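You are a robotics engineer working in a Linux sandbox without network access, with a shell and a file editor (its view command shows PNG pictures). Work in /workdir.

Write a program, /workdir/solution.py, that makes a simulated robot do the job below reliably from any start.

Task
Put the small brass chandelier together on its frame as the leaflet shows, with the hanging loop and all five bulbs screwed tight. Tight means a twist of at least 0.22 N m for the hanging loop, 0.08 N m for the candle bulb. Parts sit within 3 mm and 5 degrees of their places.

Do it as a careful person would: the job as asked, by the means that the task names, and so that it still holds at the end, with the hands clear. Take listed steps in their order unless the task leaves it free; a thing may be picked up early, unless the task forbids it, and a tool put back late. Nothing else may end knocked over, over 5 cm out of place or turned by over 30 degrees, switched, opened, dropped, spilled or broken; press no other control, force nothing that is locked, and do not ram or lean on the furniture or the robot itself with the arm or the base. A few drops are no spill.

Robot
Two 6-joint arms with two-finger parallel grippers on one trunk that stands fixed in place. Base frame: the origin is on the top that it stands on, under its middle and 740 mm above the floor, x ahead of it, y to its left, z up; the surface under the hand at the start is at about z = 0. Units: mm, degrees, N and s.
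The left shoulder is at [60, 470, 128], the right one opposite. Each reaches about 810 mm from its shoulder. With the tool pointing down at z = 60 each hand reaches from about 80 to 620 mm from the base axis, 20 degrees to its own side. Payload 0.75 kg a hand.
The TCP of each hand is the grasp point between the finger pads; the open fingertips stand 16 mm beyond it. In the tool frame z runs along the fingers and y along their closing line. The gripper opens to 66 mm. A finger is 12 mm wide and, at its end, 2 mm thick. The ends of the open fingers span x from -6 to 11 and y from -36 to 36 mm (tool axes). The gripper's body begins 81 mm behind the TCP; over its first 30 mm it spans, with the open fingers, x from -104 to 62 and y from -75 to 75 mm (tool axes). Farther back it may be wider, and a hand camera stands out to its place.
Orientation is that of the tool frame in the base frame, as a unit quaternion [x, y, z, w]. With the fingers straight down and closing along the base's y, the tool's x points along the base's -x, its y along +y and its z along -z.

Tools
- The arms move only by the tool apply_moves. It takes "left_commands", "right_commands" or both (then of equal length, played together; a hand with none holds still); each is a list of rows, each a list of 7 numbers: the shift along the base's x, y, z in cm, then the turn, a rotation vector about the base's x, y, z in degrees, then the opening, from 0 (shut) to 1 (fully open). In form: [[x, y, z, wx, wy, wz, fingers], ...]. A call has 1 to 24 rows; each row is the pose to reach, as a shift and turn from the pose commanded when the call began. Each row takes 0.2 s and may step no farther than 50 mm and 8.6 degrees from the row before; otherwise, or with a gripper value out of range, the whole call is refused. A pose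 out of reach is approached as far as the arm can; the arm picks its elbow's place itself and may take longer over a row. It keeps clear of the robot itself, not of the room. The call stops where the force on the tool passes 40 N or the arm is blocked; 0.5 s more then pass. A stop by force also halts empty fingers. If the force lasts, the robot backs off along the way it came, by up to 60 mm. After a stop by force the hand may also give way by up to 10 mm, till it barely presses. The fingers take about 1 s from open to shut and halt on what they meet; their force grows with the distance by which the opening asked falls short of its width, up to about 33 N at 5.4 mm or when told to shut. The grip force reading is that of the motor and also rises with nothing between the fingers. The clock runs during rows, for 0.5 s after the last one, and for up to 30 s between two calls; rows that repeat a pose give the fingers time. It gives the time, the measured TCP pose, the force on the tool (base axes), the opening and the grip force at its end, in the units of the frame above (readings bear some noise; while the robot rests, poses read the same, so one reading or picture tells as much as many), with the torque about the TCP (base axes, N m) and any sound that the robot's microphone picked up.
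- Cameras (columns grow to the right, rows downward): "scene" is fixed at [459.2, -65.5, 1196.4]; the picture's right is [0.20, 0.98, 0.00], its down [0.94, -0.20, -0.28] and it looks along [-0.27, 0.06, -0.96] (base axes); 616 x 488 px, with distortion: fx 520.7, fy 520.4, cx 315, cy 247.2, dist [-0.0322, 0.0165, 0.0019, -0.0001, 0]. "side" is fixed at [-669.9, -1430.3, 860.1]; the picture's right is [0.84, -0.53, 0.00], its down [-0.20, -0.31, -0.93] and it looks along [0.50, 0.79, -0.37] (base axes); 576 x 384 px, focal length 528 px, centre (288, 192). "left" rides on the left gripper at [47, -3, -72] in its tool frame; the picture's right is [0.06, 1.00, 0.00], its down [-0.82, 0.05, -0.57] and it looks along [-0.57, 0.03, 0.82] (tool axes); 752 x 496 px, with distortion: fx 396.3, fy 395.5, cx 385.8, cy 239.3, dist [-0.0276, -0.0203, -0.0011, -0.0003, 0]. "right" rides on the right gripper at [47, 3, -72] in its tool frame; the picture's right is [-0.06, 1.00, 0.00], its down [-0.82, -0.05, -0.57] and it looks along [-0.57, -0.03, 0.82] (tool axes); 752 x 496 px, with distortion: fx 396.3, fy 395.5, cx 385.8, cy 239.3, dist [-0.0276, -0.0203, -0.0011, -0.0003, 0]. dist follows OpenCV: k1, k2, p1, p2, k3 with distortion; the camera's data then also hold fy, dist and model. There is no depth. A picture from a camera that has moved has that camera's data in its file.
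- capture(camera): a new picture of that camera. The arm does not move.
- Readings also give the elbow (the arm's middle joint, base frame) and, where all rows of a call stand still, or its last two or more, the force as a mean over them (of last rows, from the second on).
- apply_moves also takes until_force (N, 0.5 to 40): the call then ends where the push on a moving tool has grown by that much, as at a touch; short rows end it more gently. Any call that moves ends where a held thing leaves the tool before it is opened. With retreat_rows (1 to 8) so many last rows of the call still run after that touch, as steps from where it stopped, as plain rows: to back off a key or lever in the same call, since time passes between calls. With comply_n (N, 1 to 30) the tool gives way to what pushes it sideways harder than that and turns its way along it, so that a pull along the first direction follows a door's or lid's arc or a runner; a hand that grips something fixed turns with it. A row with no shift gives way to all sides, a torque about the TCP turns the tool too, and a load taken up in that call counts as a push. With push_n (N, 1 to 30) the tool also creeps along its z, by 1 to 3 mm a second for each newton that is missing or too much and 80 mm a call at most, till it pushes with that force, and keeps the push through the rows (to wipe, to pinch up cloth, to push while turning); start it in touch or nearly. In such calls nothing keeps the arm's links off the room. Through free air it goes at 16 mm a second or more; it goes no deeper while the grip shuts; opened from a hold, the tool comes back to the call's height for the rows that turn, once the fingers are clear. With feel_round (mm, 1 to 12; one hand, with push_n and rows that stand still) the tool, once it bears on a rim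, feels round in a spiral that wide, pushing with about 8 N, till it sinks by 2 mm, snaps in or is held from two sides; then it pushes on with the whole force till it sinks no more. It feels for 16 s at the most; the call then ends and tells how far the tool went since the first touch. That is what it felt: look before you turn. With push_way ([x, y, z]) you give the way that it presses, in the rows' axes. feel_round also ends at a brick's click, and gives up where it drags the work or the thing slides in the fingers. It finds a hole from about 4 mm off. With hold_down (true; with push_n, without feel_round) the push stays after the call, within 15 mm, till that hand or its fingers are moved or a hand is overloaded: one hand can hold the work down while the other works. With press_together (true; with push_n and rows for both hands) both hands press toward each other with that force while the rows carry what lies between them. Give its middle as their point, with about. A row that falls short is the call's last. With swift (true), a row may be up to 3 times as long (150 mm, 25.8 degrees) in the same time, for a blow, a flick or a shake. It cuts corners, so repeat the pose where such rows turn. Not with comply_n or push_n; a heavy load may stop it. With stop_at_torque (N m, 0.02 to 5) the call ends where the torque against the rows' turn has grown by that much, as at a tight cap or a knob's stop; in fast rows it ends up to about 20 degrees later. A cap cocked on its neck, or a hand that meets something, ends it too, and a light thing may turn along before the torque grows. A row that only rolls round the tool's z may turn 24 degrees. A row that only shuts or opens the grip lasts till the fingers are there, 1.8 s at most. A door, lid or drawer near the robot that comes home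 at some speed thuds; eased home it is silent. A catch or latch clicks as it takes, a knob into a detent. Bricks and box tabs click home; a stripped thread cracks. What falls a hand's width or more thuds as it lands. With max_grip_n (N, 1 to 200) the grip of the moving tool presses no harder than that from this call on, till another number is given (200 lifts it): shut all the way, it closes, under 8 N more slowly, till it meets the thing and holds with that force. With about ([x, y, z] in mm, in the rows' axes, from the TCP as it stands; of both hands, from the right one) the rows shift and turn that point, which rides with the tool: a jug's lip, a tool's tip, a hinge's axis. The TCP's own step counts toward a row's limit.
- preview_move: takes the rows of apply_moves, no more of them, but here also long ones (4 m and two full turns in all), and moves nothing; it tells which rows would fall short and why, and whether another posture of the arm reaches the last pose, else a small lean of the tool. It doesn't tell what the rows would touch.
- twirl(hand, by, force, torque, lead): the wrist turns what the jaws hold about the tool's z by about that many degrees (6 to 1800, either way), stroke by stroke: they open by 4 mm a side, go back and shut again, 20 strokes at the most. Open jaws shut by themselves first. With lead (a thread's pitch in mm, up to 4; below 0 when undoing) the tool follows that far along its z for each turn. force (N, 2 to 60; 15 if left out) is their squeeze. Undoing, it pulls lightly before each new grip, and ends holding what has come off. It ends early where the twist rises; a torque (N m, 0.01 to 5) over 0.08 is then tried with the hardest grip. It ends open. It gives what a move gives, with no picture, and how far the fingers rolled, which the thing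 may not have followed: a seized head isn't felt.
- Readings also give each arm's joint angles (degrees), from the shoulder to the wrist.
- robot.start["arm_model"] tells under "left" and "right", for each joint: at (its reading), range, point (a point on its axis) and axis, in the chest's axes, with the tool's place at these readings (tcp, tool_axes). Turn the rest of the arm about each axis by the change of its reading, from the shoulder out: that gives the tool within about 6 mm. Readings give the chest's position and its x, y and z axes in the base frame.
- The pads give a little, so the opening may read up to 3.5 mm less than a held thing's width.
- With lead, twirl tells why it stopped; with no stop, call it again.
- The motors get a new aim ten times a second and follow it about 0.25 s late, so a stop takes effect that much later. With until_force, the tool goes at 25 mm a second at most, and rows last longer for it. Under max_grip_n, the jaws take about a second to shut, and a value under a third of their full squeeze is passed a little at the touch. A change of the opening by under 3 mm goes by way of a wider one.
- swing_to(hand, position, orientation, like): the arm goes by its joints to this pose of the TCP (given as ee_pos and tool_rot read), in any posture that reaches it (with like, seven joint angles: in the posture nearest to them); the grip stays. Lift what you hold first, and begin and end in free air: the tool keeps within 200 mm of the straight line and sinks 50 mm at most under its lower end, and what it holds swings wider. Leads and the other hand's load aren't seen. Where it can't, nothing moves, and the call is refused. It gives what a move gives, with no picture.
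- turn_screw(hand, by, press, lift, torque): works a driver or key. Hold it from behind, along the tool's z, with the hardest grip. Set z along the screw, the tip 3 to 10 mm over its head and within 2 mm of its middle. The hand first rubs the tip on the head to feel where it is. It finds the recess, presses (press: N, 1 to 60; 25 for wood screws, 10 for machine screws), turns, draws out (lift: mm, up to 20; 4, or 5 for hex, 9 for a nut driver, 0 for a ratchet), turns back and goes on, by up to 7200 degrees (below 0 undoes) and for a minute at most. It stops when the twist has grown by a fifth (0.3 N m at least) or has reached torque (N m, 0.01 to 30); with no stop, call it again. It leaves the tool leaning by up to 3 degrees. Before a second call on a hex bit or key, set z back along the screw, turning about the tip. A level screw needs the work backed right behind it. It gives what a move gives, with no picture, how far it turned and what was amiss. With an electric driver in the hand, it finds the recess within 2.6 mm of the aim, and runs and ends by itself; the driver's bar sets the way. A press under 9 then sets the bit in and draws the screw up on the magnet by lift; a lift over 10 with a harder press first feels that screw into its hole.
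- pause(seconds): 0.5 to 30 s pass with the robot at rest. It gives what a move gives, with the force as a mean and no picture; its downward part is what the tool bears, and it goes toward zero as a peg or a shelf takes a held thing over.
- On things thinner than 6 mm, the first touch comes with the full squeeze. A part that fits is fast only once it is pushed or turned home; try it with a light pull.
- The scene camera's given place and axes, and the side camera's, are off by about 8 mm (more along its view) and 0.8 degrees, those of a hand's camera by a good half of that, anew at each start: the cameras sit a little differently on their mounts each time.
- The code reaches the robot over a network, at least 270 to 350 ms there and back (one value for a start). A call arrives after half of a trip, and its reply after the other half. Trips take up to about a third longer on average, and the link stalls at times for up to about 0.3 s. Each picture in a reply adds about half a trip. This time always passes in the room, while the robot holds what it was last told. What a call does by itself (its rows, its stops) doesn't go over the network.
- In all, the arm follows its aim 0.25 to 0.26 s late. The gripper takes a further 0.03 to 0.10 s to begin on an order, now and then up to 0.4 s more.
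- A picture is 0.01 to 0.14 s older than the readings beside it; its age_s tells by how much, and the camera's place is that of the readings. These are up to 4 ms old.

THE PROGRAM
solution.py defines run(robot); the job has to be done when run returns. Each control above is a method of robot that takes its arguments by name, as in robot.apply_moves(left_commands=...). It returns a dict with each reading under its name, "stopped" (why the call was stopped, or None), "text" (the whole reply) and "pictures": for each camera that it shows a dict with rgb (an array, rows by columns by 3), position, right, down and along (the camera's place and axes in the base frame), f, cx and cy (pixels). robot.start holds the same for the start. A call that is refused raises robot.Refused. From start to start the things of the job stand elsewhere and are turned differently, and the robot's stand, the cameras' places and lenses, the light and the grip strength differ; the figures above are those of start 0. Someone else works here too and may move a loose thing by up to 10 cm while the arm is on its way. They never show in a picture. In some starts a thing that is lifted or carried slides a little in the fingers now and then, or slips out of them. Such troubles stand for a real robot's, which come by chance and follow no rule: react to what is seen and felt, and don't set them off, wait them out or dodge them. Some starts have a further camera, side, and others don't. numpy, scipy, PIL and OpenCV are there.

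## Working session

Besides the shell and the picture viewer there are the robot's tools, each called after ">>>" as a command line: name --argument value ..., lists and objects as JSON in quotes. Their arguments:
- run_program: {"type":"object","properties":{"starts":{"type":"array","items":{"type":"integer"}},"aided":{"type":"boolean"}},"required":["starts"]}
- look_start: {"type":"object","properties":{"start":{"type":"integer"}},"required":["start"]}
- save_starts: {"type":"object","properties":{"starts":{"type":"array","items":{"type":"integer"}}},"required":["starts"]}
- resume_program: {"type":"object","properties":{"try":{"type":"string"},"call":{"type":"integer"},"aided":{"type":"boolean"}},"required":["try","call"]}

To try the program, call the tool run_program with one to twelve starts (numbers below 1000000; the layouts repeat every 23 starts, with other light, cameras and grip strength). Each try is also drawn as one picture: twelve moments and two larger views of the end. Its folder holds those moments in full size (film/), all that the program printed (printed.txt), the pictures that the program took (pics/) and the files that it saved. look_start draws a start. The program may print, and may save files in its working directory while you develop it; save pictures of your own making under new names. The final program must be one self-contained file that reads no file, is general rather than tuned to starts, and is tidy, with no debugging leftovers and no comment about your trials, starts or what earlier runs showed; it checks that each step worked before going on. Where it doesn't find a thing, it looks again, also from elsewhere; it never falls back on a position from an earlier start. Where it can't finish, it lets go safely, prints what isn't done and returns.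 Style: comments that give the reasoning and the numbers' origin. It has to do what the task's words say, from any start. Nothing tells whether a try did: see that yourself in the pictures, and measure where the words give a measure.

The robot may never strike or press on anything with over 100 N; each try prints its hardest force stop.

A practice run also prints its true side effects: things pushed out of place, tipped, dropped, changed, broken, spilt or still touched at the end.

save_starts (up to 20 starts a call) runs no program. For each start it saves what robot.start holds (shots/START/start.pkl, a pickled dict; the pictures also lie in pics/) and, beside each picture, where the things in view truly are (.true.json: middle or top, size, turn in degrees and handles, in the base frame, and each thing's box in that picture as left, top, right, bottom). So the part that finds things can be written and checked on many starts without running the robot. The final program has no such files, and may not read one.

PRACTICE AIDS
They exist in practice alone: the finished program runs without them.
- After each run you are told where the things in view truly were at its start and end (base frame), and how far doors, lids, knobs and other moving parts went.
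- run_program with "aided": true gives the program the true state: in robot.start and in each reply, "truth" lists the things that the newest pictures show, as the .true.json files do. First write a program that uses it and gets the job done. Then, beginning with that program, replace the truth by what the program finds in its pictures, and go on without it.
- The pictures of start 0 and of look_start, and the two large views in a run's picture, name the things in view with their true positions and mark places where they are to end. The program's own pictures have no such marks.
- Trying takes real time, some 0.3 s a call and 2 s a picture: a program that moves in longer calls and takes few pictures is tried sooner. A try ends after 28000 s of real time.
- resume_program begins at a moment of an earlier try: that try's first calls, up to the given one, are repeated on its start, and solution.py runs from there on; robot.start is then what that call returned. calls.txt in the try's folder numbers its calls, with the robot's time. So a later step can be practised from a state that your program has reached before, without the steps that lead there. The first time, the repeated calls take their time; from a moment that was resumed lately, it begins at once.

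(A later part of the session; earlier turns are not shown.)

```bash
cd /workdir; grep -n -E "DROP|FAILED|recovered|PUSH|pushed|SHIFT|found|RESULT" runs/043_start9/notes.txt | cut -c1-200 | tail -50; echo; grep -n -E "DROP|FAILED|recovered|PUSH|pushed|SHIFT|found|RESULT" runs/043_start3/notes.txt | cut -c1-200 | tail -40
```

```text
4:57 found crown [473.6 245.1  11.8] up 1.0 score 0.65 163 0.96 
5:57 found bulb [ 249.  -283.7   51.8] up 1.0 score 0.5 92 0.93 
6:57 found loop [264.3 459.4  26.2] up 1.0 score 0.44 134 0.92 
7:57 found bulb [ 322.4 -289.3   51.9] up 1.0 score 0.46 122 0.88 
8:57 found sleeve [131.9 328.7  28.6] up 1.0 score 0.54 211 0.87 
9:57 found bulb [ 283.  -227.2   51.8] up 1.0 score 0.5 122 0.87 
10:57 found bulb [ 316.9 -170.5   51.9] up 1.0 score 0.52 178 0.86 
11:57 found sleeve [211.5 429.7  28.6] up 1.0 score 0.5 178 0.86 
12:57 found column [261.4 143.7  40.6] up 1.0 score 0.54 277 0.84 
13:57 found sleeve [215.2 322.8  28.5] up 1.0 score 0.59 274 0.83 
14:57 found sleeve [167.8 206.3  28.6] up 1.0 score 0.55 214 0.83 
15:57 found bulb [ 356.7 -232.8   51.9] up 1.0 score 0.5 173 0.83 
16:57 found sleeve [207.  270.2  28.6] up 1.0 score 0.53 184 0.8 
24:DROP loop at [468. 185. 128.] n=70
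41:122 found loop [501.7 226.3  13.7] up 0.02 score 0.42 495 0.72 
42:122 SHIFT left [473.6 245.1  -0.1] up 1.0 pitch 0.0 to [330. 300.   0.] [0. 0. 1.] 155.94 
51:145 PUSH left [501.7 226.3  13.7] from [520.5 193.8  23. ] to [478.  267.4  23. ] z [ 0.  0. -1.] score 101.07 
52:152  pushed [ 0.6  1.6 -5.5  0.1  0.6  0.1] [ 4.5 -2.1 -1.7] 
58:167 found loop [453.5 272.5   7.2] up -0.22 score 0.59 455 0.91 
68:191 found loop [453.6 272.3   6.8] up -0.21 score 0.59 425 0.89 
78:218 found loop [453.4 272.    7.2] up -0.22 score 0.58 441 0.89 
88:244 found loop [454.  271.7   7.1] up -0.22 score 0.6 436 0.9 
102:DROP crown at [411. 146. 129.] n=282
113:335 found crown [271.5 284.   11.1] up -1.0 score 0.65 607 0.9 
114:335 SHIFT left [271.5 284.   22.9] up -1.0 pitch -0.0 to [390.  420.   23.6] [ 0.  0. -1.] 17.59 
123:358 SHIFT left [390.3 420.1  24. ] up -1.0 pitch 140.0 to [335.9 310.2  24.7] [-0.5 -0.9  0.1] 97.8 
131:390 found crown [349.1 329.1  11.6] up 1.0 score 0.67 223 0.9 
144:DROP column at [223. 119. 129.] n=424
148:451 found sleeve [194.8 275.1  28.5] up 1.0 score 0.49 277 0.71 
153:451 found column [215.6 244.8  18.3] up -0.18 score 0.44 356 0.92 
154:451 SHIFT left [207.4 205.4  25.6] up -0.18 pitch -90.0 to [100.1 152.3  27.5] [-1.  -0.1 -0.2] 102.94 
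176:DROP loop at [227. 174. 125.] n=510
183:531 found loop [212.2  71.3   7.1] up -0.2 score 0.52 247 0.87 
184:531 PUSH left [212.2  71.3   7.1] from [243.7  56.3  21.1] to [170.1  98.8  21.1] z [ 0.2 -0.3 -0.9] score 73.27 
185:537  pushed [ 0.7  0.3 -1.1  0.2  0.1 -0.3] [ 1.3 -2.2 -1.4] 
191:556 found loop [147.1 105.9   7.5] up -0.21 score 0.61 538 0.89 
201:581 found loop [147.4 107.7   7.2] up -0.22 score 0.61 518 0.84 
216:DROP crown at [277.  87. 121.] n=612
223:652 found crown [307.3  78.7  16.7] up 0.61 score 0.52 751 0.91 
224:FAILED crown: neither hand gets at the crown
231:DROP column at [189.  80.  75.] n=667
236:705 found sleeve [172.  234.4  28.7] up 1.0 score 0.32 93 0.8 
241:705 found column [143.5 199.9  18.3] up -0.18 score 0.52 318 0.97 
242:705 found loop [143.  111.    7.4] up -0.21 score 0.6 771 0.82 
243:705 SHIFT left [194.8 275.1  -0.2] up 1.0 pitch -10.0 to [420. 390.   0.] [0. 0. 1.] 163.0 
251:726 SHIFT left [172.  234.4  -0. ] up 1.0 pitch -10.0 to [360. 270.   0.] [0. 0. 1.] 162.43 

12:59 found bulb [ 307.7 -154.8   51.9] up 1.0 score 0.44 238 0.84 
13:59 found sleeve [246.2 441.7  28.7] up 1.0 score 0.51 170 0.81 
14:59 found sleeve [314.6 335.5  28.7] up 1.0 score 0.54 186 0.8 
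15:59 found sleeve [104.7 275.5  28.6] up 1.0 score 0.58 281 0.78 
16:59 found sleeve [ 87.2 135.6  28.7] up 1.0 score 0.54 246 0.76 
23:DROP column at [447. 153. 105.] n=72
30:93 found column [429.6 133.8  43.2] up 0.98 score 0.44 466 0.63 
43:DROP loop at [359.  76. 124.] n=124
50:164 found loop [319.4 222.5   6.8] up -0.21 score 0.45 291 0.78 
62:200 found crown [415.1 182.7  11.7] up 1.0 score 0.71 296 0.92 
67:200 found loop [322.6 221.7   7.6] up -0.2 score 0.51 353 0.78 
73:DROP crown at [218.  82.  79.] n=215
80:256 found crown [187.  148.7  11.1] up -1.0 score 0.68 854 0.8 
81:256 SHIFT left [187.1 148.5  22.9] up -1.0 pitch 170.0 to [329.9 419.8  23.8] [ 0.  0. -1.] 16.82 
90:278 SHIFT left [328.4 420.1  23.6] up -1.0 pitch -180.0 to [150.1 210.   23.7] [-0. -0. -1.] 18.34 
99:299 SHIFT left [151.1 210.9  24.1] up -1.0 pitch -0.0 to [ 60.  210.   23.6] [ 0. -0. -1.] 18.74 
108:321 SHIFT left [ 59.3 209.7  24.9] up -1.0 pitch -180.0 to [180.  150.   23.6] [ 0.  0. -1.] 19.57 
117:343 SHIFT left [179.5 150.1  24.5] up -1.0 pitch -0.0 to [ 60.  210.   23.6] [ 0.  0. -1.] 19.09 
126:364 SHIFT left [ 60.  211.3  24.9] up -1.0 pitch 150.0 to [333.1 431.4  24.7] [-0.3 -1.   0.1] 92.55 
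134:396 found crown [334.  454.2  11.6] up 1.0 score 0.69 232 0.95 
147:DROP column at [389. 189.  66.] n=425
155:437 found column [349.4 298.3  17.8] up -0.17 score 0.43 272 0.92 
156:437 found loop [307.4 220.2   7.2] up -0.21 score 0.5 227 0.85 
157:452 found crown [180.6 146.8  11.5] up 1.0 score 0.74 424 0.81 
158:452 SHIFT left [389.1 291.7  24.9] up -0.17 pitch -110.0 to [336.5 459.7  27.4] [-0.2 -1.  -0.2] 110.98 
174:489 SHIFT left [227.5 239.9  -0.1] up 1.0 pitch -40.0 to [330. 420.   0.] [0. 0. 1.] 163.0 
182:510 PUSH left [307.4 220.2   7.2] from [276.3 214.7  21.5] to [358.4 236.7  21.5] z [-0.2 -0.2 -0.9] score 105.06 
183:514  pushed [-1.3 -2.2  0.   0.1 -0.1 -0.2] [-3.4  0.7  0.1] 
189:527 found loop [369.1 240.3   7.4] up -0.2 score 0.5 300 0.78 
196:DROP loop at [190.  80. 109.] n=543
203:583 found loop [129.2 111.2   6.6] up -0.22 score 0.55 393 0.83 
213:627 found loop [129.6 110.2   7.3] up -0.21 score 0.59 538 0.86 
223:670 found loop [128.9 109.5   6.9] up -0.22 score 0.6 630 0.9 
236:DROP crown at [159. 129. 104.] n=702
239:727 found crown [74.2 28.1 11.6] up 1.0 score 0.68 340 0.93 
240:727 SHIFT left [ 87.2 135.7  -0. ] up 1.0 pitch 20.0 to [240. 270.   0.] [0. 0. 1.] 163.0 
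249:750 SHIFT left [141.5  86.6  13.2] up -0.22 pitch 90.0 to [ 85.7 179.4  14.3] [-1.   0.  -0.2] 88.85 
258:789 found loop [130.6 107.8   7.4] up -0.21 score 0.61 659 0.82 
259:789 SHIFT left [142.8  85.2  13. ] up -0.21 pitch -80.0 to [ 85.7 179.3  13.7] [-1.   0.  -0.2] 86.48 
268:FAILED crown: neither hand gets at the crown
```

```bash
cd /workdir; cat src/60_plan.py; cat /tmp/t19.py; cat /tmp/x51.py
```

```text
# ---------------------------------------------------------------- planning
# The arm is a set of balls (x, y, z, radius), the room a cloud of points on all surfaces.

def row(start, end, count, radius):
    return np.c_[np.linspace(start, end, count), np.full(count, radius)]


# One finger (y outward from its pad) tapers from 10 x 2 mm at its end to 60 x 22 mm at its root.
FINGER_BALLS = np.vstack([row([x0, y, z], [x1, y, z], n, r) for z, x0, x1, y, n, r in (
    (14, -1, 6, 1.5, 3, 2), (8, -3, 7, 2.5, 3, 3), (0, -5, 7, 4, 3, 4), (-10, -9, 9, 6, 3, 5.5),
    (-22, -13, 10, 9, 3, 7.5), (-36, -17, 13, 12, 3, 10), (-52, -22, 17, 15, 3, 12), (-68, -14, 10, 15, 2, 13))])
BODY_BALLS = np.vstack([
    row([-18, -62, -94], [-18, 62, -94], 6, 21), row([14, -62, -94], [14, 62, -94], 6, 21),  # the fingers' rail
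    row([-90, -15, -116], [-90, 15, -116], 2, 27), row([-62, -15, -122], [-62, 15, -122], 2, 27),  # bracket
    row([-5, 0, -125], [0, 0, -200], 4, 38), [[50, 0, -80, 15], [36, 0, -95, 15]]])  # motors, camera
FOREARM_BALLS = row([0, 0, -300], [0, 0, -35], 8, 38)
UPPER_ARM_BALLS = row([-60, 0, -230], [-45, 0, 0], 7, 38)
# The robot's own fixed parts: the foot of an arm, and the mast, which leans away from the work.
ARM_FOOT = Lathe([(0, 0), (105, 0), (105, 8), (70, 10), (70, 80), (55, 85), (55, 165), (0, 165)])
MAST = Lathe([(0, 0), (54, 0), (54, 50), (42, 55), (35, 120), (10, 200), (10, 600), (0, 600)])
ROBOT_FIXED = np.vstack([MAST.skin[::3], *[ARM_FOOT.skin[::4] + SHOULDER[hand] * [1, 1, 0] for hand in HANDS]])
# The robot refuses to take a hand nearer to an arm's foot than about this (mapped with preview_move).
FOOT_GUARD = Lathe([(0, 0), (117, 0), (117, 85), (66, 87), (66, 200), (0, 200)])
GUARDS = np.vstack([FOOT_GUARD.skin[::3] + SHOULDER[hand] * [1, 1, 0] for hand in HANDS])
# The arms stay near the table: there is a wall behind it and other work to its left.
FAR_BOUND, LEFT_BOUND, RIGHT_BOUND = 680.0, 700.0, -850.0


def reachable(q):
    return ((q > JOINT_LOW) & (q < JOINT_HIGH)).all(-1)


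def arm_balls(arm, q, width):
    """Middles and radii of the balls of hand, forearm and upper arm, at joint angles q (n, 6)."""
    T = links(arm.hand, q, arm.error)
    finger = FINGER_BALLS + [0, width / 2, 0, 0]
    hand = np.vstack([finger, finger * [1, -1, 1, 1], BODY_BALLS])
    return [(put(U, balls[:, :3]), balls[:, 3]) for U, balls in ((T[5], hand), (T[2], FOREARM_BALLS),
                                                                 (T[1], UPPER_ARM_BALLS))]


class Room:
    """What an arm has to keep clear of. floor: the height below which anything may be."""

    def __init__(self, arm, other_balls, clouds, floor):
        self.arm, self.floor = arm, floor
        shell = unit(grid(*[(-1, 0, 1)] * 3))
        for middles, radii in other_balls:
            clouds = [*clouds, (middles[0, :, None] + (radii[:, None, None] + 15) * shell).reshape(-1, 3)]
        self.tree = cKDTree(np.vstack([*clouds, ROBOT_FIXED, GUARDS]), compact_nodes=False)

    def gap(self, middles, radii, limit):
        """Least gap between the room and each set of balls, up to limit."""
        x, y, z = np.moveaxis(middles, -1, 0)
        inside = np.min([FAR_BOUND - x, LEFT_BOUND - y, y - RIGHT_BOUND, z - self.floor], 0)
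        gaps = np.minimum(inside - radii, limit).min(1)
        for k in (radii < 14, radii >= 14):
            if k.any():
                far = self.tree.query(middles[:, k], distance_upper_bound=limit + radii[k].max())[0]
                gaps = np.minimum(gaps, (far - radii[k]).min(1))
        return gaps

    def clearance(self, q, width, load=None, limit=25):
        """Least gap at each of the joint angles q (n, 6), -99 out of reach. load: points that ride with the tool."""
        gaps = np.full(len(q), -99.0)
        ok = reachable(q)
        if ok.any():
            hand, forearm, upper = arm_balls(self.arm, q[ok], width)
            found = [self.gap(*hand, limit), self.gap(*forearm, limit)]
            # The hand against its own upper arm, and its bracket against its own forearm. The arm
            # knows itself well, so a fifth of the usual gap will do.
            for some, other, spare in ((slice(0, None, 3), upper, 0), (slice(-10, -6), forearm, 22)):
                apart = np.linalg.norm(hand[0][:, some, None] - other[0][:, None], axis=-1)
                found.append(5 * ((apart - hand[1][some, None] - other[1]).min((1, 2)) + spare))
            if load is not None:
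                points = put(forward(self.arm.hand, q[ok], self.arm.error), load)
                found.append(self.gap(points, np.full(len(load), 2.0), limit))
            gaps[ok] = np.min(found, 0)
        return gaps

    def route(self, goal, width, load, rng, margin=20):
        """A joint path from where the arm is to the joint angles goal, by the shortest free chain of
        waypoints that are strewn above both ends and toward the shoulder."""
        arm = self.arm
        ends = np.array([np.clip(arm.q, JOINT_LOW + 0.1, JOINT_HIGH - 0.1), goal])
        end_gaps = self.clearance(ends, width, load, margin + 2)
        end_places = forward(arm.hand, ends, arm.error)

        def free(a, b, margin):
            q = np.linspace(a, b, int(abs(b - a).max() / 1.5) + 2)
            places = forward(arm.hand, q, arm.error)[:, None, :3, 3]
            # Near its ends the path may be as tight as the ends are.
            need = (end_gaps - 2 + 0.2 * np.linalg.norm(places - end_places[:, :3, 3], axis=2)).min(1)
            return (self.clearance(q, width, load, margin) >= np.minimum(need, margin)).all()

        if free(*ends, margin):
            return [goal]
        for count, wide, margin in ((60, 1, margin), (150, 2, margin), (250, 2, margin / 2)):
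            T = end_places[rng.integers(2, size=count)]
            steps = rng.normal(size=(count, 6)) * rng.random((count, 1)) * [60, 60, 0, 4, 4, 30] * wide
            steps[:, :2] += (SHOULDER[arm.hand] - T[:, :3, 3])[:, :2] * 0.6 * rng.random((count, 1)) ** 2
            steps[:, 2] = rng.uniform(0, 260, count)
            q = arm.joints_for(np.array([moved(U, step) for U, step in zip(T, steps)]))
            q = np.clip(q, JOINT_LOW + 1, JOINT_HIGH - 1)
            nodes = np.vstack([ends, q[self.clearance(q, width, load, margin) >= min(margin, end_gaps.min())]])
            cost = np.linalg.norm((nodes[:, None] - nodes) * [2, 2, 2, 1, 1, 0.5], axis=2) + 10
            tried = set()
            for _ in range(4 * count):
                before = dijkstra(cost, indices=1, return_predecessors=True)[1]
                if before[0] < 0:
                    break
                chain = [0]
                while chain[-1] != 1:
                    chain.append(before[chain[-1]])
                for i, j in zip(chain, chain[1:]):
                    if (i, j) not in tried and not free(nodes[i], nodes[j], margin):
                        cost[i, j] = cost[j, i] = 0
                        break
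                    tried.add((i, j))
                else:
                    return list(nodes[chain[1:]])
        raise Trouble(f"the {arm.hand} arm finds no free way")


def hand_pose(yaw, pitch):
    """The tool pointing down, then tipped forward by pitch toward the compass direction yaw.
    Its camera is then behind and under it."""
    return spin(2, yaw) @ spin(1, 180 - np.asarray(pitch))

import sys; sys.path.insert(0,'/workdir/w')
from fake import *
import dev; dev.note=lambda *a,**k: print('  ',*[round(x,2) if isinstance(x,float) else x for x in a]) if V else None
V=int(os.environ.get('V',1))
def world(st):
    s=Job(Fake(st)); s.frame=pose([350 if st in(9,12) else 300,10,0]); s.floor=0
    for t in truth(st):
        k=NAMES.get(t['name'],t['name'].split()[-1]); c=np.array(t['centre']); yaw=t.get('yaw',t.get('turn'))
        if abs(c[1])>540 or k not in SHAPES: continue
        T=pose([c[0],c[1],12],[0,0,yaw])@spin(1,90)@pose([0,0,-29]) if t.get('tilt',0)>45 else pose([c[0],c[1],8 if k=='bulb' else 0],[0,0,yaw])
        s.things.append(Thing(k,T))
    return s
if __name__=='__main__':
  rng=np.random.default_rng(int(os.environ.get('SEED',1)))
  for idx in map(int,sys.argv[2:]):
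    for i in range(int(sys.argv[1])):
        st=rng.integers(23); s=world(st); PL=s.places(); pl=PL[idx]
        if s.missing(): continue
        for p in PL[:idx]:
            t=next(t for t in s.things if t.kind==p.kind and not t.place); t.place=p; t.T=p.seat
        def pick(place,arm,thing,T,how,grip): thing.T=T; s.th=thing
        def pb(arm):
            T=s.th.spare_spot; s.th.T=T
            if s.th.kind=='crown' and 0<T[2,2]<.5: s.th.T=pose([*T[:2,3],0])@max(LYING['crown'],key=lambda U:U[:3,2]@T[:3,2])
        s.pick=pick; s.set_down=pb; s.spot=lambda *a:True
        mine=[t for t in s.things if t.kind==pl.kind and not t.place]; th=mine[0]; T0=th.T
        for t in mine[1:]: s.things.remove(t)
        while 1:
            xy=T0[:2,3]+rng.normal(size=2)*60; L=(STANDING if os.environ.get('ST') else LYING)[pl.kind]; th.T=pose([*xy,0])@L[-1 if os.environ.get('UP') else rng.integers(len(L))]
            if s.room(s.left,th).tree.query(put(th.T,th.shape.skin[::10]))[0].min()>3: break
        print(st,pl.kind,xy.round(),end=' ' if not V else '\n'); t0=time.time()
        try:
            for k in range(4):
                if s.choose_grip(pl): print('   ok',k,round(time.time()-t0)); break
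                s.shift_part(pl)
            else: print('   !!!! loops')
        except Trouble as e: print('   !!!!',e)
def xrun(sp):
    job=Job(sp); job.begin(); job.survey(); job.steps=job.places()
    rng=np.random.default_rng(int(abs(sp.start['left_ee_pos'][0]*1000+sp.start['right_wrist_force'][0]*77)))
    t00=_time.process_time()
    class Dropped(BaseException): pass
    def put_on(arm,place):
        th=arm.held
        if place.thread is None and th.kind=='bulb': return Job.put_on(job,arm,place)
        if STATE_['armed'] is False: raise Dropped
        for _ in range(200):
            a=np.radians(rng.uniform(40,170)); r=rng.uniform(85,210); p=job.frame[:3,3]+[r*np.cos(a),r*np.sin(a),rng.uniform(60,130)]
            T=pose(p,[rng.normal()*8,rng.normal()*8,0])@spin(2,rng.uniform(-180,180))@inv(th.in_hand); q=arm.joints_for(T)
            if job.room(arm).clearance(q[None],66,job.load(arm))[0]>6:
                try: job.travel(arm,q); break
                except Trouble as e: print('  drop travel',e)
        arm.held=None; arm.grip(66); arm.wait(2); STATE_['armed']=False
        print(f'DROP {th.kind} at {p.round()} n={sp.n}'); raise Lost(th)
    job.put_on=put_on
    order=list(rng.permutation(3))*DROPS
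    for k in order[:DROPS]:
        place=job.steps[k]; place.tried=[]; STATE_['armed']=True; n0=sp.n; t0=_time.process_time()
        if STOCK[place.kind]==0: continue
        while 1:
          try:
            job.do_step(place)
          except Dropped:
            print(f'RECOVERED {place.kind} calls {sp.n-n0} cpu {_time.process_time()-t0:.0f}')
            arm=next(a for a in job.arms if a.held); th=arm.held
            for spot in job.free_spots(arm,th):
                goals=pose(spot)@spin(2,FULL_TURN); sc=rate_pick(job.room(arm),goals@inv(th.in_hand),th.how)
                if sc.max()>0: th.spare_spot=goals[sc.argmax()]; break
            job.set_down(arm)
          except Trouble as e:
            print(f'FAILED {place.kind}: {e}'); STOCK[place.kind]=0
            try: job.free_hands(); job.park_both()
            except Trouble as e: print('then',e); return
            sp.capture(camera='scene'); print('   truth',[{k:v for k,v in t.items() if k not in('box','name','size')} for t in sp.truth or [] if NAMES.get(t['name'])==place.kind])
          break
    job.park_both()
STATE_={}; DROPS=6
```

```bash
cd /workdir; cat src/30_shapes.py
```

```text
# ------------------------------------------------------------------ shapes
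# A shape is a list of pieces. Each piece gives its outline as seen from an eye (points, their
# tangents and outward normals), tells which points it hides, and has a skin of points for
# keeping the arms clear of it.

def along(path, step):
    """Points about step apart on a polyline, with its direction there."""
    path = np.asarray(path, float)
    run = np.r_[0, np.cumsum(np.linalg.norm(np.diff(path, axis=0), axis=1))]
    count = max(1, round(run[-1] / step))
    s = (np.arange(count) + 0.5) * run[-1] / count
    leg = np.searchsorted(run, s) - 1
    way = unit(path[leg + 1] - path[leg])
    return path[leg] + way * (s - run[leg])[:, None], way


def round_about(rz, phi):
    return np.c_[rz[:, 0] * np.cos(phi), rz[:, 0] * np.sin(phi), rz[:, 1]]


class Lathe:
    """A turned piece. Its profile (radius, height) runs from the bottom round the outside to the
    top; rims are the corners of the profile that show as an edge even inside the outline."""

    def __init__(self, profile, rims=(), at=(0, 0, 0)):
        self.at = np.array(at, float)
        self.profile = p = np.array(profile, float)
        self.wall, self.slope = along(p, 1.0)
        way = unit(np.diff(p, axis=0))
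        self.normals = np.c_[way[:, 1], -way[:, 0]]
        bulging = [i for i in range(1, len(p) - 1) if way[i] @ self.normals[i - 1] < 0 or i in rims]
        self.corner, self.phi = np.vstack([[(i, a) for a in np.arange(0, 2 * np.pi, 1 / p[i, 0])] for i in bulging]).T
        self.corner = self.corner.astype(int)
        self.rim = np.isin(self.corner, rims)
        rings = [(r, z, a) for r, z in along(p, 3.0)[0] for a in np.arange(0, 2 * np.pi, 3 / max(r, 1))]
        self.skin = round_about(np.array(rings), np.array(rings)[:, 2]) + self.at

    def outline(self, eye):
        x, y, height = eye - self.at
        far, side = np.hypot(x, y), np.arctan2(y, x)
        # On the wall: the two lines where the line of sight grazes it.
        normal = np.c_[self.slope[:, 1], -self.slope[:, 0]]
        cos = (normal * (self.wall - [0, height])).sum(1) / np.maximum(normal[:, 0] * far, 1e-9)
        k = np.flatnonzero(abs(cos) < 1)
        phi = side + np.r_[np.arccos(cos[k]), -np.arccos(cos[k])]
        k = np.r_[k, k]
        wall = [round_about(v[k], phi) for v in (self.wall, self.slope, normal)]
        # On a corner: where one of its two faces is turned to the eye, or on a rim both.
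        at, below, above = self.profile[self.corner], self.normals[self.corner - 1], self.normals[self.corner]
        sight = np.c_[far * np.cos(self.phi), np.full(len(at), height)] - at
        faces = ((below * sight).sum(1) > 0).astype(int) + ((above * sight).sum(1) > 0)
        k = (faces == 1) | (self.rim & (faces == 2))
        phi = side + self.phi[k]
        ring = [round_about(at[k], phi), np.c_[-np.sin(phi), np.cos(phi), 0 * phi],
                round_about(unit(below + above)[k], phi)]
        out = np.concatenate([np.stack(wall, 1), np.stack(ring, 1)])
        out[:, 0] += self.at
        return out

    def hides(self, points, eye):
        r, z = self.profile[:self.profile[:, 1].argmax() + 1].T
        z = np.maximum.accumulate(z) + 1e-6 * np.arange(len(z))
        p, way = points - self.at, unit(eye - points) + 1e-9
        # Only the stretch of each ray inside the piece's bounding cylinder is sampled.
        a, b = (way[:, :2] ** 2).sum(1), (p * way)[:, :2].sum(1)
        root = np.sqrt(np.maximum(b * b - a * ((p[:, :2] ** 2).sum(1) - r.max() ** 2), 0))
        ends = np.sort((z[[0, -1]] - p[:, 2:]) / way[:, 2:])
        first = np.max([(-b - root) / a, ends[:, 0], 0 * a + 0.5], 0)
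        last = np.min([(-b + root) / a, ends[:, 1], np.linalg.norm(eye - points, axis=1)], 0)
        hidden = last > first
        t = first[hidden] + np.linspace(0.03, 0.999, 20)[:, None] * (last - first)[hidden]
        x, y, height = np.moveaxis(p[hidden] + t[..., None] * way[hidden], -1, 0)
        hidden[hidden] = (np.hypot(x, y) < np.interp(height, z, r)).any(0)
        return hidden


class Tube:
    """A bent rod."""

    def __init__(self, path, radius):
        self.radius = radius
        self.core, self.way = along(path, 1.0)
        self.beads = self.core[::max(2, int(radius))]
        self.skin = (self.beads[:, None] + radius * np.r_[np.eye(3), -np.eye(3)]).reshape(-1, 3)

    def outline(self, eye):
        normal = unit(np.cross(self.way, self.core - eye))
        return np.concatenate([np.stack([self.core + self.radius * n, self.way, n], 1) for n in (normal, -normal)])

    def hides(self, points, eye):
        sight, beads = points - eye, self.beads - eye
        depth = unit(sight) @ beads.T
        miss = (beads ** 2).sum(1) - depth ** 2
        return ((miss < (0.9 * self.radius) ** 2) & (depth < np.linalg.norm(sight, axis=1)[:, None])).any(1)


class Block:
    """A convex solid, of which the edges along the given paths of corners show."""

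    def __init__(self, corners, *paths):
        corners = np.array(corners, float)
        hull = ConvexHull(corners)
        self.planes = hull.equations
        self.core, self.way = np.concatenate([along(corners[list(path)], 1.0) for path in paths], axis=1)
        self.out = unit(self.core - corners.mean(0))
        self.skin = np.vstack([along([p, q], 5.0)[0] for a, b, c in corners[hull.simplices]
                               for p, q in np.linspace([a, a + 0.1], [b, c], int(np.linalg.norm([b - a, c - a]) / 6))])

    def outline(self, eye):
        return np.stack([self.core, self.way, self.out], 1)

    def hides(self, points, eye):
        start, end = (v @ self.planes[:, :3].T + self.planes[:, 3] for v in (points, eye))
        cut = start / (start - end + 1e-9)
        return np.where(start > end, cut, 0).max(1).clip(0) < np.where(start < end, cut, 1).min(1).clip(None, 1)


class Shape:
    def __init__(self, *pieces):
        self.pieces = pieces
        self.skin = np.vstack([piece.skin for piece in pieces])
        self.middle = (self.skin.min(0) + self.skin.max(0)) / 2
        self.size = np.linalg.norm(self.skin - self.middle, axis=1).max()

    def hides(self, T, points, eye):
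        """Which points, given in the outer frame, the shape at T hides from the eye."""
        points, eye = put(inv(T), points), put(inv(T), eye[None])[0]
        near = np.linalg.norm(np.cross(unit(points - eye), self.middle - eye), axis=1) < self.size + 2
        if near.any():
            near[near] = np.any([piece.hides(points[near], eye) for piece in self.pieces], 0)
        return near


# All sizes below were measured by fitting these outlines to pictures from many sides.
# The origin of each shape is the middle of its foot.
SOCKET_CIRCLE, SOCKET_TOP, CUP_TOP, STEM_TOP, HUB_TOP = 148.0, 151.5, 93.0, 201.9, 86.3
SOCKETS = [spin(2, 180 - 72 * k) @ pose([SOCKET_CIRCLE, 0, 0]) for k in range(5)]
BRANCH = [(30.5, 0, 77.1), (42.5, 0, 93), (52.3, 0, 96.2), (69.1, 0, 97.1), (74, 0, 89.6), (89.2, 0, 41),
          (105.5, 0, 28.7), (120.1, 0, 27.2), (137, 0, 36.5), (145.7, 0, 52.5), (148.9, 0, 77.4)]
FRAME = Shape(
    Lathe([(0, 1.4), (44.2, 1.4), (44.2, 5.2), (0, 5.2)]),
    Lathe([(0, 16.2), (14.7, 20.3), (27.2, 30.6), (33.4, 41.8), (30.5, 53.3), (22.2, 59.4), (0, 59.4)]),
    Lathe([(0, 67.8), (30.7, 67.8), (30.7, 81.9), (21.5, HUB_TOP), (0, HUB_TOP)]),
    Lathe([(0, HUB_TOP), (4.9, HUB_TOP), (4.9, 199.3), (4.1, STEM_TOP), (0, STEM_TOP)]),
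    *[piece for S in SOCKETS for piece in (
        Tube(put(S @ pose([-SOCKET_CIRCLE, 0, 0]), np.array(BRANCH)), 3.8),
        Lathe([(0, 77.1), (10.7, 77.1), (31.6, 81.5), (31.6, 82), (0, 82)], at=S[:3, 3]),
        Lathe([(0, 81.8), (6, 81.8), (10.8, 87.4), (14.1, 92), (0, 92)], rims=[3], at=S[:3, 3]),
        Lathe([(0, CUP_TOP), (9, CUP_TOP), (9, 149.5), (7.6, SOCKET_TOP), (0, SOCKET_TOP)], at=S[:3, 3]))])
RING = np.array([(15.45 * np.cos(a), 0, 33.9 + 15.45 * np.sin(a)) for a in np.linspace(0, 2 * np.pi, 41)])
SHAPES = {
    "column": Shape(Lathe([(0, 0), (19.9, 0), (19.6, 0.4), (16.6, 3.1), (14.5, 6), (13.8, 9), (14.4, 12.5),
                           (18.6, 16.5), (21.4, 21), (22.4, 25.5), (22.7, 29.5), (21.5, 34.5), (17.7, 43.5),
                           (13.8, 53.5), (11.7, 61.5), (10.2, 67.5), (9.7, 73.5), (10.6, 78.5), (12.9, 81.7),
                           (5.4, 81.7), (5.4, 70), (0, 70)], rims=[18, 19])),
    "crown": Shape(Lathe([(0, 0), (6.2, 0), (13.8, 0), (12.1, 2.7), (11.9, 7.4), (14.7, 9.1), (19, 11.1), (24.9, 14),
                          (25.8, 16.3), (25.5, 19.7), (22.6, 21.5), (13.9, 23.4), (5.4, 23.7), (5.4, 12), (0, 12)],
                         rims=[1, 2, 4, 7, 12])),
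    "loop": Shape(Lathe([(0, 0), (12.9, 0), (11.7, 6.5), (9.9, 13.2), (4.5, 20), (0, 20)], rims=[3]), Tube(RING, 3.3)),
    "sleeve": Shape(Lathe([(0, 0), (12.05, 0), (12.05, 57.4), (10, 57.4), (10, 45), (0, 45)], rims=[2, 3])),
    "bulb": Shape(Lathe([(0, 0), (2.5, 0), (6, 3.5), (6, 14), (9.1, 14), (11.1, 21), (12.3, 25), (15.3, 32), (16.8, 39),
                         (17.1, 46), (16.7, 54), (14.3, 63), (11.5, 71), (8, 79), (3, 87.7), (0, 87.7)])),
    # An A3 sheet that leans back on a stand, and the board in which the bulbs stand.
    "leaflet": Shape(Block([(-210, -96, 2), (210, -96, 2), (210, 55, 265), (-210, 55, 265), (-210, 96, 0),
                            (210, 96, 0)], (0, 1, 2, 3, 0))),
    "holder": Shape(Block([(x, y, z) for z in (0, 22) for x, y in ((-90, -57.5), (90, -57.5), (90, 57.5), (-90, 57.5))],
                          (0, 1, 2, 3, 0), (4, 5, 6, 7, 4))),
}
```

```bash
cd /workdir; sed -n 56,101p runs/043_start9/notes.txt | cut -c1-170; echo ......; sed -n 189,215p runs/043_start9/notes.txt | cut -c1-170; echo ......; sed -n 203,270p runs/043_start3/notes.txt | cut -c1-170
```

```text
167   busy [440. 300.  25.] 0.22 
167   busy [310. 280.  25.] 0.21 
167 found loop [453.5 272.5   7.2] up -0.22 score 0.59 455 0.91 
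167 GRIP hanging loop left [460.8 247.9  12.9] up -0.22 pitch 80.0 depth 13.0 score 26.16 
170  spot [ 0.3 -0.  -0.  -0.3 -0.   0.3] 167 0.91 [k7] est-truth [ 0.6  2.5 -1. ] tilt 102
172  spot [ 0.3 -0.1  0.8 -0.6  0.   0.4] 260 0.89 [k8] est-truth [ 0.7  2.3 -0.5] tilt 102
175  shut 26.0 [ 0.8 -0.5 -0.2 -0.2  0.1  0.3] 
hanging loop: the loop is not where it was
191   busy [450. 270.  25.] 0.49 
191   busy [350. 280.  25.] 0.28 
191   busy [340. 320.  25.] 0.18 
191   busy [460. 230.  25.] 0.15 
191 found loop [453.6 272.3   6.8] up -0.21 score 0.59 425 0.89 
191 GRIP hanging loop left [461.5 247.9  12.5] up -0.21 pitch 80.0 depth 13.0 score 6.13 
194  spot [ 0.4  0.2  0.  -0.4  0.  -0.2] 167 0.93 [k9] est-truth [ 1.1  2.5 -1.3] tilt 102
196  spot [ 0.1  0.   0.9 -0.4  0.5  0.1] 261 0.85 [k10] est-truth [ 1.1  2.4 -0.5] tilt 102
202  shut 26.2 [-0.6 -0.4  0.2 -0.2 -0.4 -0.4] 
hanging loop: the loop is not where it was
218   busy [450. 260.  25.] 0.48 
218   busy [350. 290.  25.] 0.24 
218   busy [420. 290.  25.] 0.13 
218   busy [330. 130.  25.] 0.11 
218 found loop [453.4 272.    7.2] up -0.22 score 0.58 441 0.89 
218 GRIP hanging loop left [460.9 247.5  12.9] up -0.22 pitch 80.0 depth 13.0 score -13.7 
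221  spot [ 0.3 -0.1  0.1 -0.2  0.   0.1] 168 0.9 [k11] est-truth [ 0.6  2.9 -0.8] tilt 102
223  spot [ 0.1  0.1  0.4 -0.3  0.3  0.1] 265 0.86 [k12] est-truth [ 0.7  2.9 -0.5] tilt 102
228  shut 26.3 [ 0.2 -0.7  0.2 -0.   0.1 -0.1] 
hanging loop: the loop is not where it was
244   busy [440. 280.  25.] 0.48 
244   busy [350. 290.  25.] 0.25 
244   busy [470. 250.  25.] 0.23 
244   busy [330. 130.  25.] 0.13 
244 found loop [454.  271.7   7.1] up -0.22 score 0.6 436 0.9 
244 GRIP hanging loop left [461.4 247.1  12.8] up -0.22 pitch 80.0 depth 13.0 score -33.59 
247  spot [ 0.2 -0.  -0.1 -0.4  0.1  0.6] 167 0.94 [k13] est-truth [ 0.   2.6 -1.1] tilt 102
249  spot [ 0.1  0.1  0.9 -0.7  0.3  0.1] 259 0.92 [k14] est-truth [ 0.   2.6 -0.5] tilt 102
252  shut 25.8 [-0.3 -0.9 -1.5 -0.3 -0.3 -0.2] 
254  held [-0.1  0.3  0.4 -0.   0. ] 205 0.88 est tilt 103.2 [k15] est-truth [ 0.3  2.9 -0.7] tilt 102
RECOVERED loop calls 197 cpu 827
260  set down [ 0.4  0.1  0.  -0.  -0.3 -0.1] [-0.5  0.3  5.5] 25.8 
263 GRIP crown left [329.5 300.3  -0.5] up 1.0 pitch 35.0 depth 6.0 score 35.07 
267  spot [ 0.6  1.   0.4 -0.4  0.4  0. ] 116 0.96 [k16] est-truth [ 1.2  3.3 -0.3] tilt 0
269  spot [-0.   0.4 -0.6  0.3 -0.3 -0. ] 184 0.93 [k17] est-truth [ 1.1  3.6 -0.9] tilt 0
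276  shut 49.9 [-0.3  1.3 -0.5  0.1  0.  -0.3] 
278  held [-2.2 -0.8 -0.7 -0.3 -0.1] 159 0.92 est tilt 0.3 [k18] est-truth [ 0.6  3.4 -0.8] tilt 1
  TEXT 281 heard: thud
......
556   busy [180. 190.  25.] 0.15 
556   busy [190. 110.  25.] 0.13 
556 found loop [147.1 105.9   7.5] up -0.21 score 0.61 538 0.89 
556 GRIP hanging loop left [121.5 104.8  13.2] up -0.21 pitch 90.0 depth 13.0 score 23.52 
559  spot [-0.1 -0.1  0.1  0.1  0.6  0.1] 164 0.93 [k43] est-truth [ 1.   0.8 -0.6] tilt 102
561  spot [ 0.1 -0.2  0.4  0.3  0.1 -0.2] 244 0.91 [k44] est-truth [ 1.1  0.5 -0.3] tilt 102
563  shut 26.1 [-0.6  1.8 -1.7  0.   0.2  0.3] 
hanging loop: the loop is not where it was
581   busy [150. 110.  25.] 0.5 
581   busy [ 80. 140.  25.] 0.29 
581   busy [170. 190.  25.] 0.19 
581   busy [110. 110.  25.] 0.12 
581 found loop [147.4 107.7   7.2] up -0.22 score 0.61 518 0.84 
581 GRIP hanging loop left [121.7 107.7  13. ] up -0.22 pitch 90.0 depth 13.0 score 5.59 
584  spot [-0.1 -0.1  0.6 -0.4  0.5  0.1] 161 0.96 [k45] est-truth [ 1.2  0.6 -0.5] tilt 102
586  spot [ 0.1 -0.2  0.7 -0.8  0.3  0.1] 244 0.91 [k46] est-truth [1.3 0.4 0.1] tilt 102
588  shut 25.7 [-0.6 -0.6 -0.3  1.1 -0.2  0.2] 
590  held [-1.3 -0.2 -0.3  0.6 -1.3] 193 0.91 est tilt 102.66 [k47] est-truth [ 0.9  0.6 -1. ] tilt 102
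RECOVERED loop calls 97 cpu 239
  STOP 596 stopped in row 8 (left hand): the force on the tool changed by as much as was asked; the commanded pose now lies on the row's line, as far along as the tool go
597  set down [-1.   0.6 -1.4  0.1 -0.2  0.3] [-0.  -0.9  1.1] 25.7 
600 GRIP crown left [390. 420.   0.] up 1.0 pitch 35.0 depth 6.0 score 35.58 
603  spot [-0.2  0.5  0.1  0.4 -0.2 -0. ] 104 0.95 [k48] est-truth [-1.3  2.5 -0. ] tilt 0
605  spot [ 0.  -0.2 -0.5 -0.3  0.  -0. ] 195 0.94 [k49] est-truth [-1.2  2.4 -0.6] tilt 0
607  shut 49.8 [ 0.4  0.4 -1.4  0.6 -0.1 -0.6] 
609  held [ 0.3  0.  -0.1 -1.4 -0.6] 157 0.92 est tilt 1.26 [k50] est-truth [-1.   2.7 -0.3] tilt 1
  TEXT 611 heard: thud
......
583 found loop [129.2 111.2   6.6] up -0.22 score 0.55 393 0.83 
583 GRIP hanging loop left [141.6  88.7  12.4] up -0.22 pitch 90.0 depth 13.0 score 20.06 
587  spot [ 0.3 -0.3  0.2 -0.1  0.1  0.2] 159 0.94 [k60] est-truth [ 0.4  0.8 -1.2] tilt 102
589  spot [ 0.   0.1  0.6 -0.5  0.5  0.2] 229 0.85 [k61] est-truth [ 0.3  0.8 -0.7] tilt 102
593  shut 26.0 [ 0.1  0.2  0.2 -0.2 -0.   0.2] 
hanging loop: the loop is not where it was
627   busy [140. 100.  25.] 0.5 
627   busy [170. 130.  25.] 0.34 
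627   busy [110. 130.  25.] 0.25 
627   busy [210. 140.  25.] 0.21 
627 found loop [129.6 110.2   7.3] up -0.21 score 0.59 538 0.86 
627 GRIP hanging loop left [142.1  87.7  12.8] up -0.21 pitch 90.0 depth 13.0 score 0.04 
631  spot [-0.2  0.1 -0.3 -0.3 -0.  -0. ] 157 0.92 [k62] est-truth [ 0.5  0.2 -1.1] tilt 102
633  spot [ 0.2 -0.   0.5 -0.7  0.6  0.4] 230 0.88 [k63] est-truth [ 0.4  0.  -0.7] tilt 102
638  shut 26.0 [ 0.2 -1.9  2.1 -0.5  0.2  0. ] 
hanging loop: the loop is not where it was
670   busy [140. 100.  25.] 0.48 
670   busy [170. 130.  25.] 0.4 
670   busy [210. 130.  25.] 0.25 
670   busy [110. 130.  25.] 0.22 
670 found loop [128.9 109.5   6.9] up -0.22 score 0.6 630 0.9 
670 GRIP hanging loop left [141.2  86.9  12.6] up -0.22 pitch 90.0 depth 13.0 score -20.99 
674  spot [ 0.6 -0.3 -0.  -0.2 -0.  -0.4] 158 0.93 [k64] est-truth [ 0.7  0.3 -1.2] tilt 102
676  spot [-0.4 -0.1  0.6 -0.2  0.5  0.2] 225 0.91 [k65] est-truth [ 0.2  0.1 -0.6] tilt 102
678  shut 25.6 [-0.5 -0.  -2.1  0.  -0.6 -0.2] 
680  held [-0.4  0.1 -0.1 -0.1 -0.1] 178 0.93 est tilt 102.16 [k66] est-truth [ 0.   0.3 -0.8] tilt 102
RECOVERED loop calls 191 cpu 503
686  set down [ 0.3 -1.3 -0.4 -0.6 -0.3 -0.2] [0.  1.  7.8] 25.6 
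689 GRIP crown left [180.6 146.8  -0.3] up 1.0 pitch 35.0 depth 6.0 score 35.22 
693  spot [-0.9 -0.3  0.2 -0.  -0.6 -0. ] 124 0.94 [k67] est-truth [-1.4  1.5 -0.3] tilt 0
695  spot [-0.6  0.3 -0.3  0.1  0.7  0. ] 189 0.94 [k68] est-truth [-1.9  1.8 -0.6] tilt 0
697  shut 49.1 [ 0.5  1.7 -0.9  0.5 -0.8  0. ] 
699  held [ 3.   2.3 -0.9 -3.4 -0.3] 152 0.99 est tilt 3.69 [k69] est-truth [-0.5  1.6 -0.2] tilt 4
DROP crown at [159. 129. 104.] n=702
crown: the crown is not where it was
711  inspect [ 0.1  0.2  0.3 -0.9 -0.2 -0. ] 4 322 0.18 
727 found crown [74.2 28.1 11.6] up 1.0 score 0.68 340 0.93 
727 SHIFT left [ 87.2 135.7  -0. ] up 1.0 pitch 20.0 to [240. 270.   0.] [0. 0. 1.] 163.0 
730  spot [-0.5 -0.3 -1.3 -0.2  0.3  0. ] 144 0.91 [k70] est-truth [-0.2  0.4 -1.7] tilt 0
732  spot [-0.2 -0.3 -0.5  0.3 -0.2 -0. ] 229 0.93 [k71] est-truth [-0.4  0.  -2.1] tilt 0
737  shut 23.5 [-0.6 -1.7  3.2 -0.2 -0.3  0. ] 
739  held [-0.3  0.9 -1.1  0.1  0. ] 149 0.79 est tilt 0.21 [k72] est-truth [-0.5  0.5 -1.5] tilt 0
  STOP 745 stopped in row 9 (left hand): the force on the tool changed by as much as was asked; the commanded pose now lies on the row's line, as far along as the tool go
746  set down [ 0.7 -0.7 -2.2 -0.4  0.3 -0.4] [-0.5 -0.1 -0.3] 23.2 
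750  spot [ 0.1 -0.7 -1.5 -0.1  0.1 -0. ] 144 0.76 [k73] est-truth [-1.8  1.4 -1.8] tilt 0
crown: a part had to be set down elsewhere first
750 SHIFT left [141.5  86.6  13.2] up -0.22 pitch 90.0 to [ 85.7 179.4  14.3] [-1.   0.  -0.2] 88.85 
753  spot [ 0.8 -0.3 -0.7 -0.   0.  -0.4] 156 0.93 [k74] est-truth [ 0.1  1.  -1.3] tilt 102
755  spot [-0.1 -0.1  0.7 -0.2  0.4  0.1] 228 0.92 [k75] est-truth [-0.   0.9 -0.6] tilt 102
759  shut 26.2 [ 0.8 -1.1  0.2 -0.  -0.2  0.1] 
crown: the loop is not where it was
789   busy [130. 100.  25.] 0.5 
789   busy [90. 40. 25.] 0.27 
789   busy [80.  0. 25.] 0.2 
789   busy [260. 110.  25.] 0.16 
789 found loop [130.6 107.8   7.4] up -0.21 score 0.61 659 0.82 
789 SHIFT left [142.8  85.2  13. ] up -0.21 pitch -80.0 to [ 85.7 179.3  13.7] [-1.   0.  -0.2] 86.48 
792  spot [ 0.5 -0.5 -0.3 -0.   0.1  0.1] 150 0.93 [k76] est-truth [ 1.1  0.3 -0.9] tilt 102
794  spot [-0.3  0.3  0.1 -0.3  0.2 -0.3] 278 0.86 [k77] est-truth [ 0.9  0.6 -0.8] tilt 102
801  shut 25.7 [ 0.9 -0.2  1.  -0.1 -0.3  0.2] 
803  held [-0.1  0.4 -0.1 -0.1 -0. ] 256 0.88 est tilt 101.89 [k78] est-truth [ 0.9  0.4 -0.8] tilt 102
  STOP 809 stopped in row 8 (left hand): the force on the tool changed by as much as was asked; the commanded pose now lies on the row's line, as far along as the tool go
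810  set down [ 0.6  1.8 -1.6  0.1 -0.1  0.1] [ 0.5  0.7 -0.6] 25.7 
814  spot [ 0.7  3.6 -1.4 -0.2  0.   1.6] 137 0.96 [k79] est-truth [ 0.7 -0.1 -1.2] tilt 102
crown: a part had to be set down elsewhere first
FAILED crown: neither hand gets at the crown
   truth [{'centre': [73.0, 27.0, 12.0], 'yaw': -79.0, 'tilt': 0, 'foot_top_z': [0.0, 24.0]}]
cpu 1760 calls 817
```

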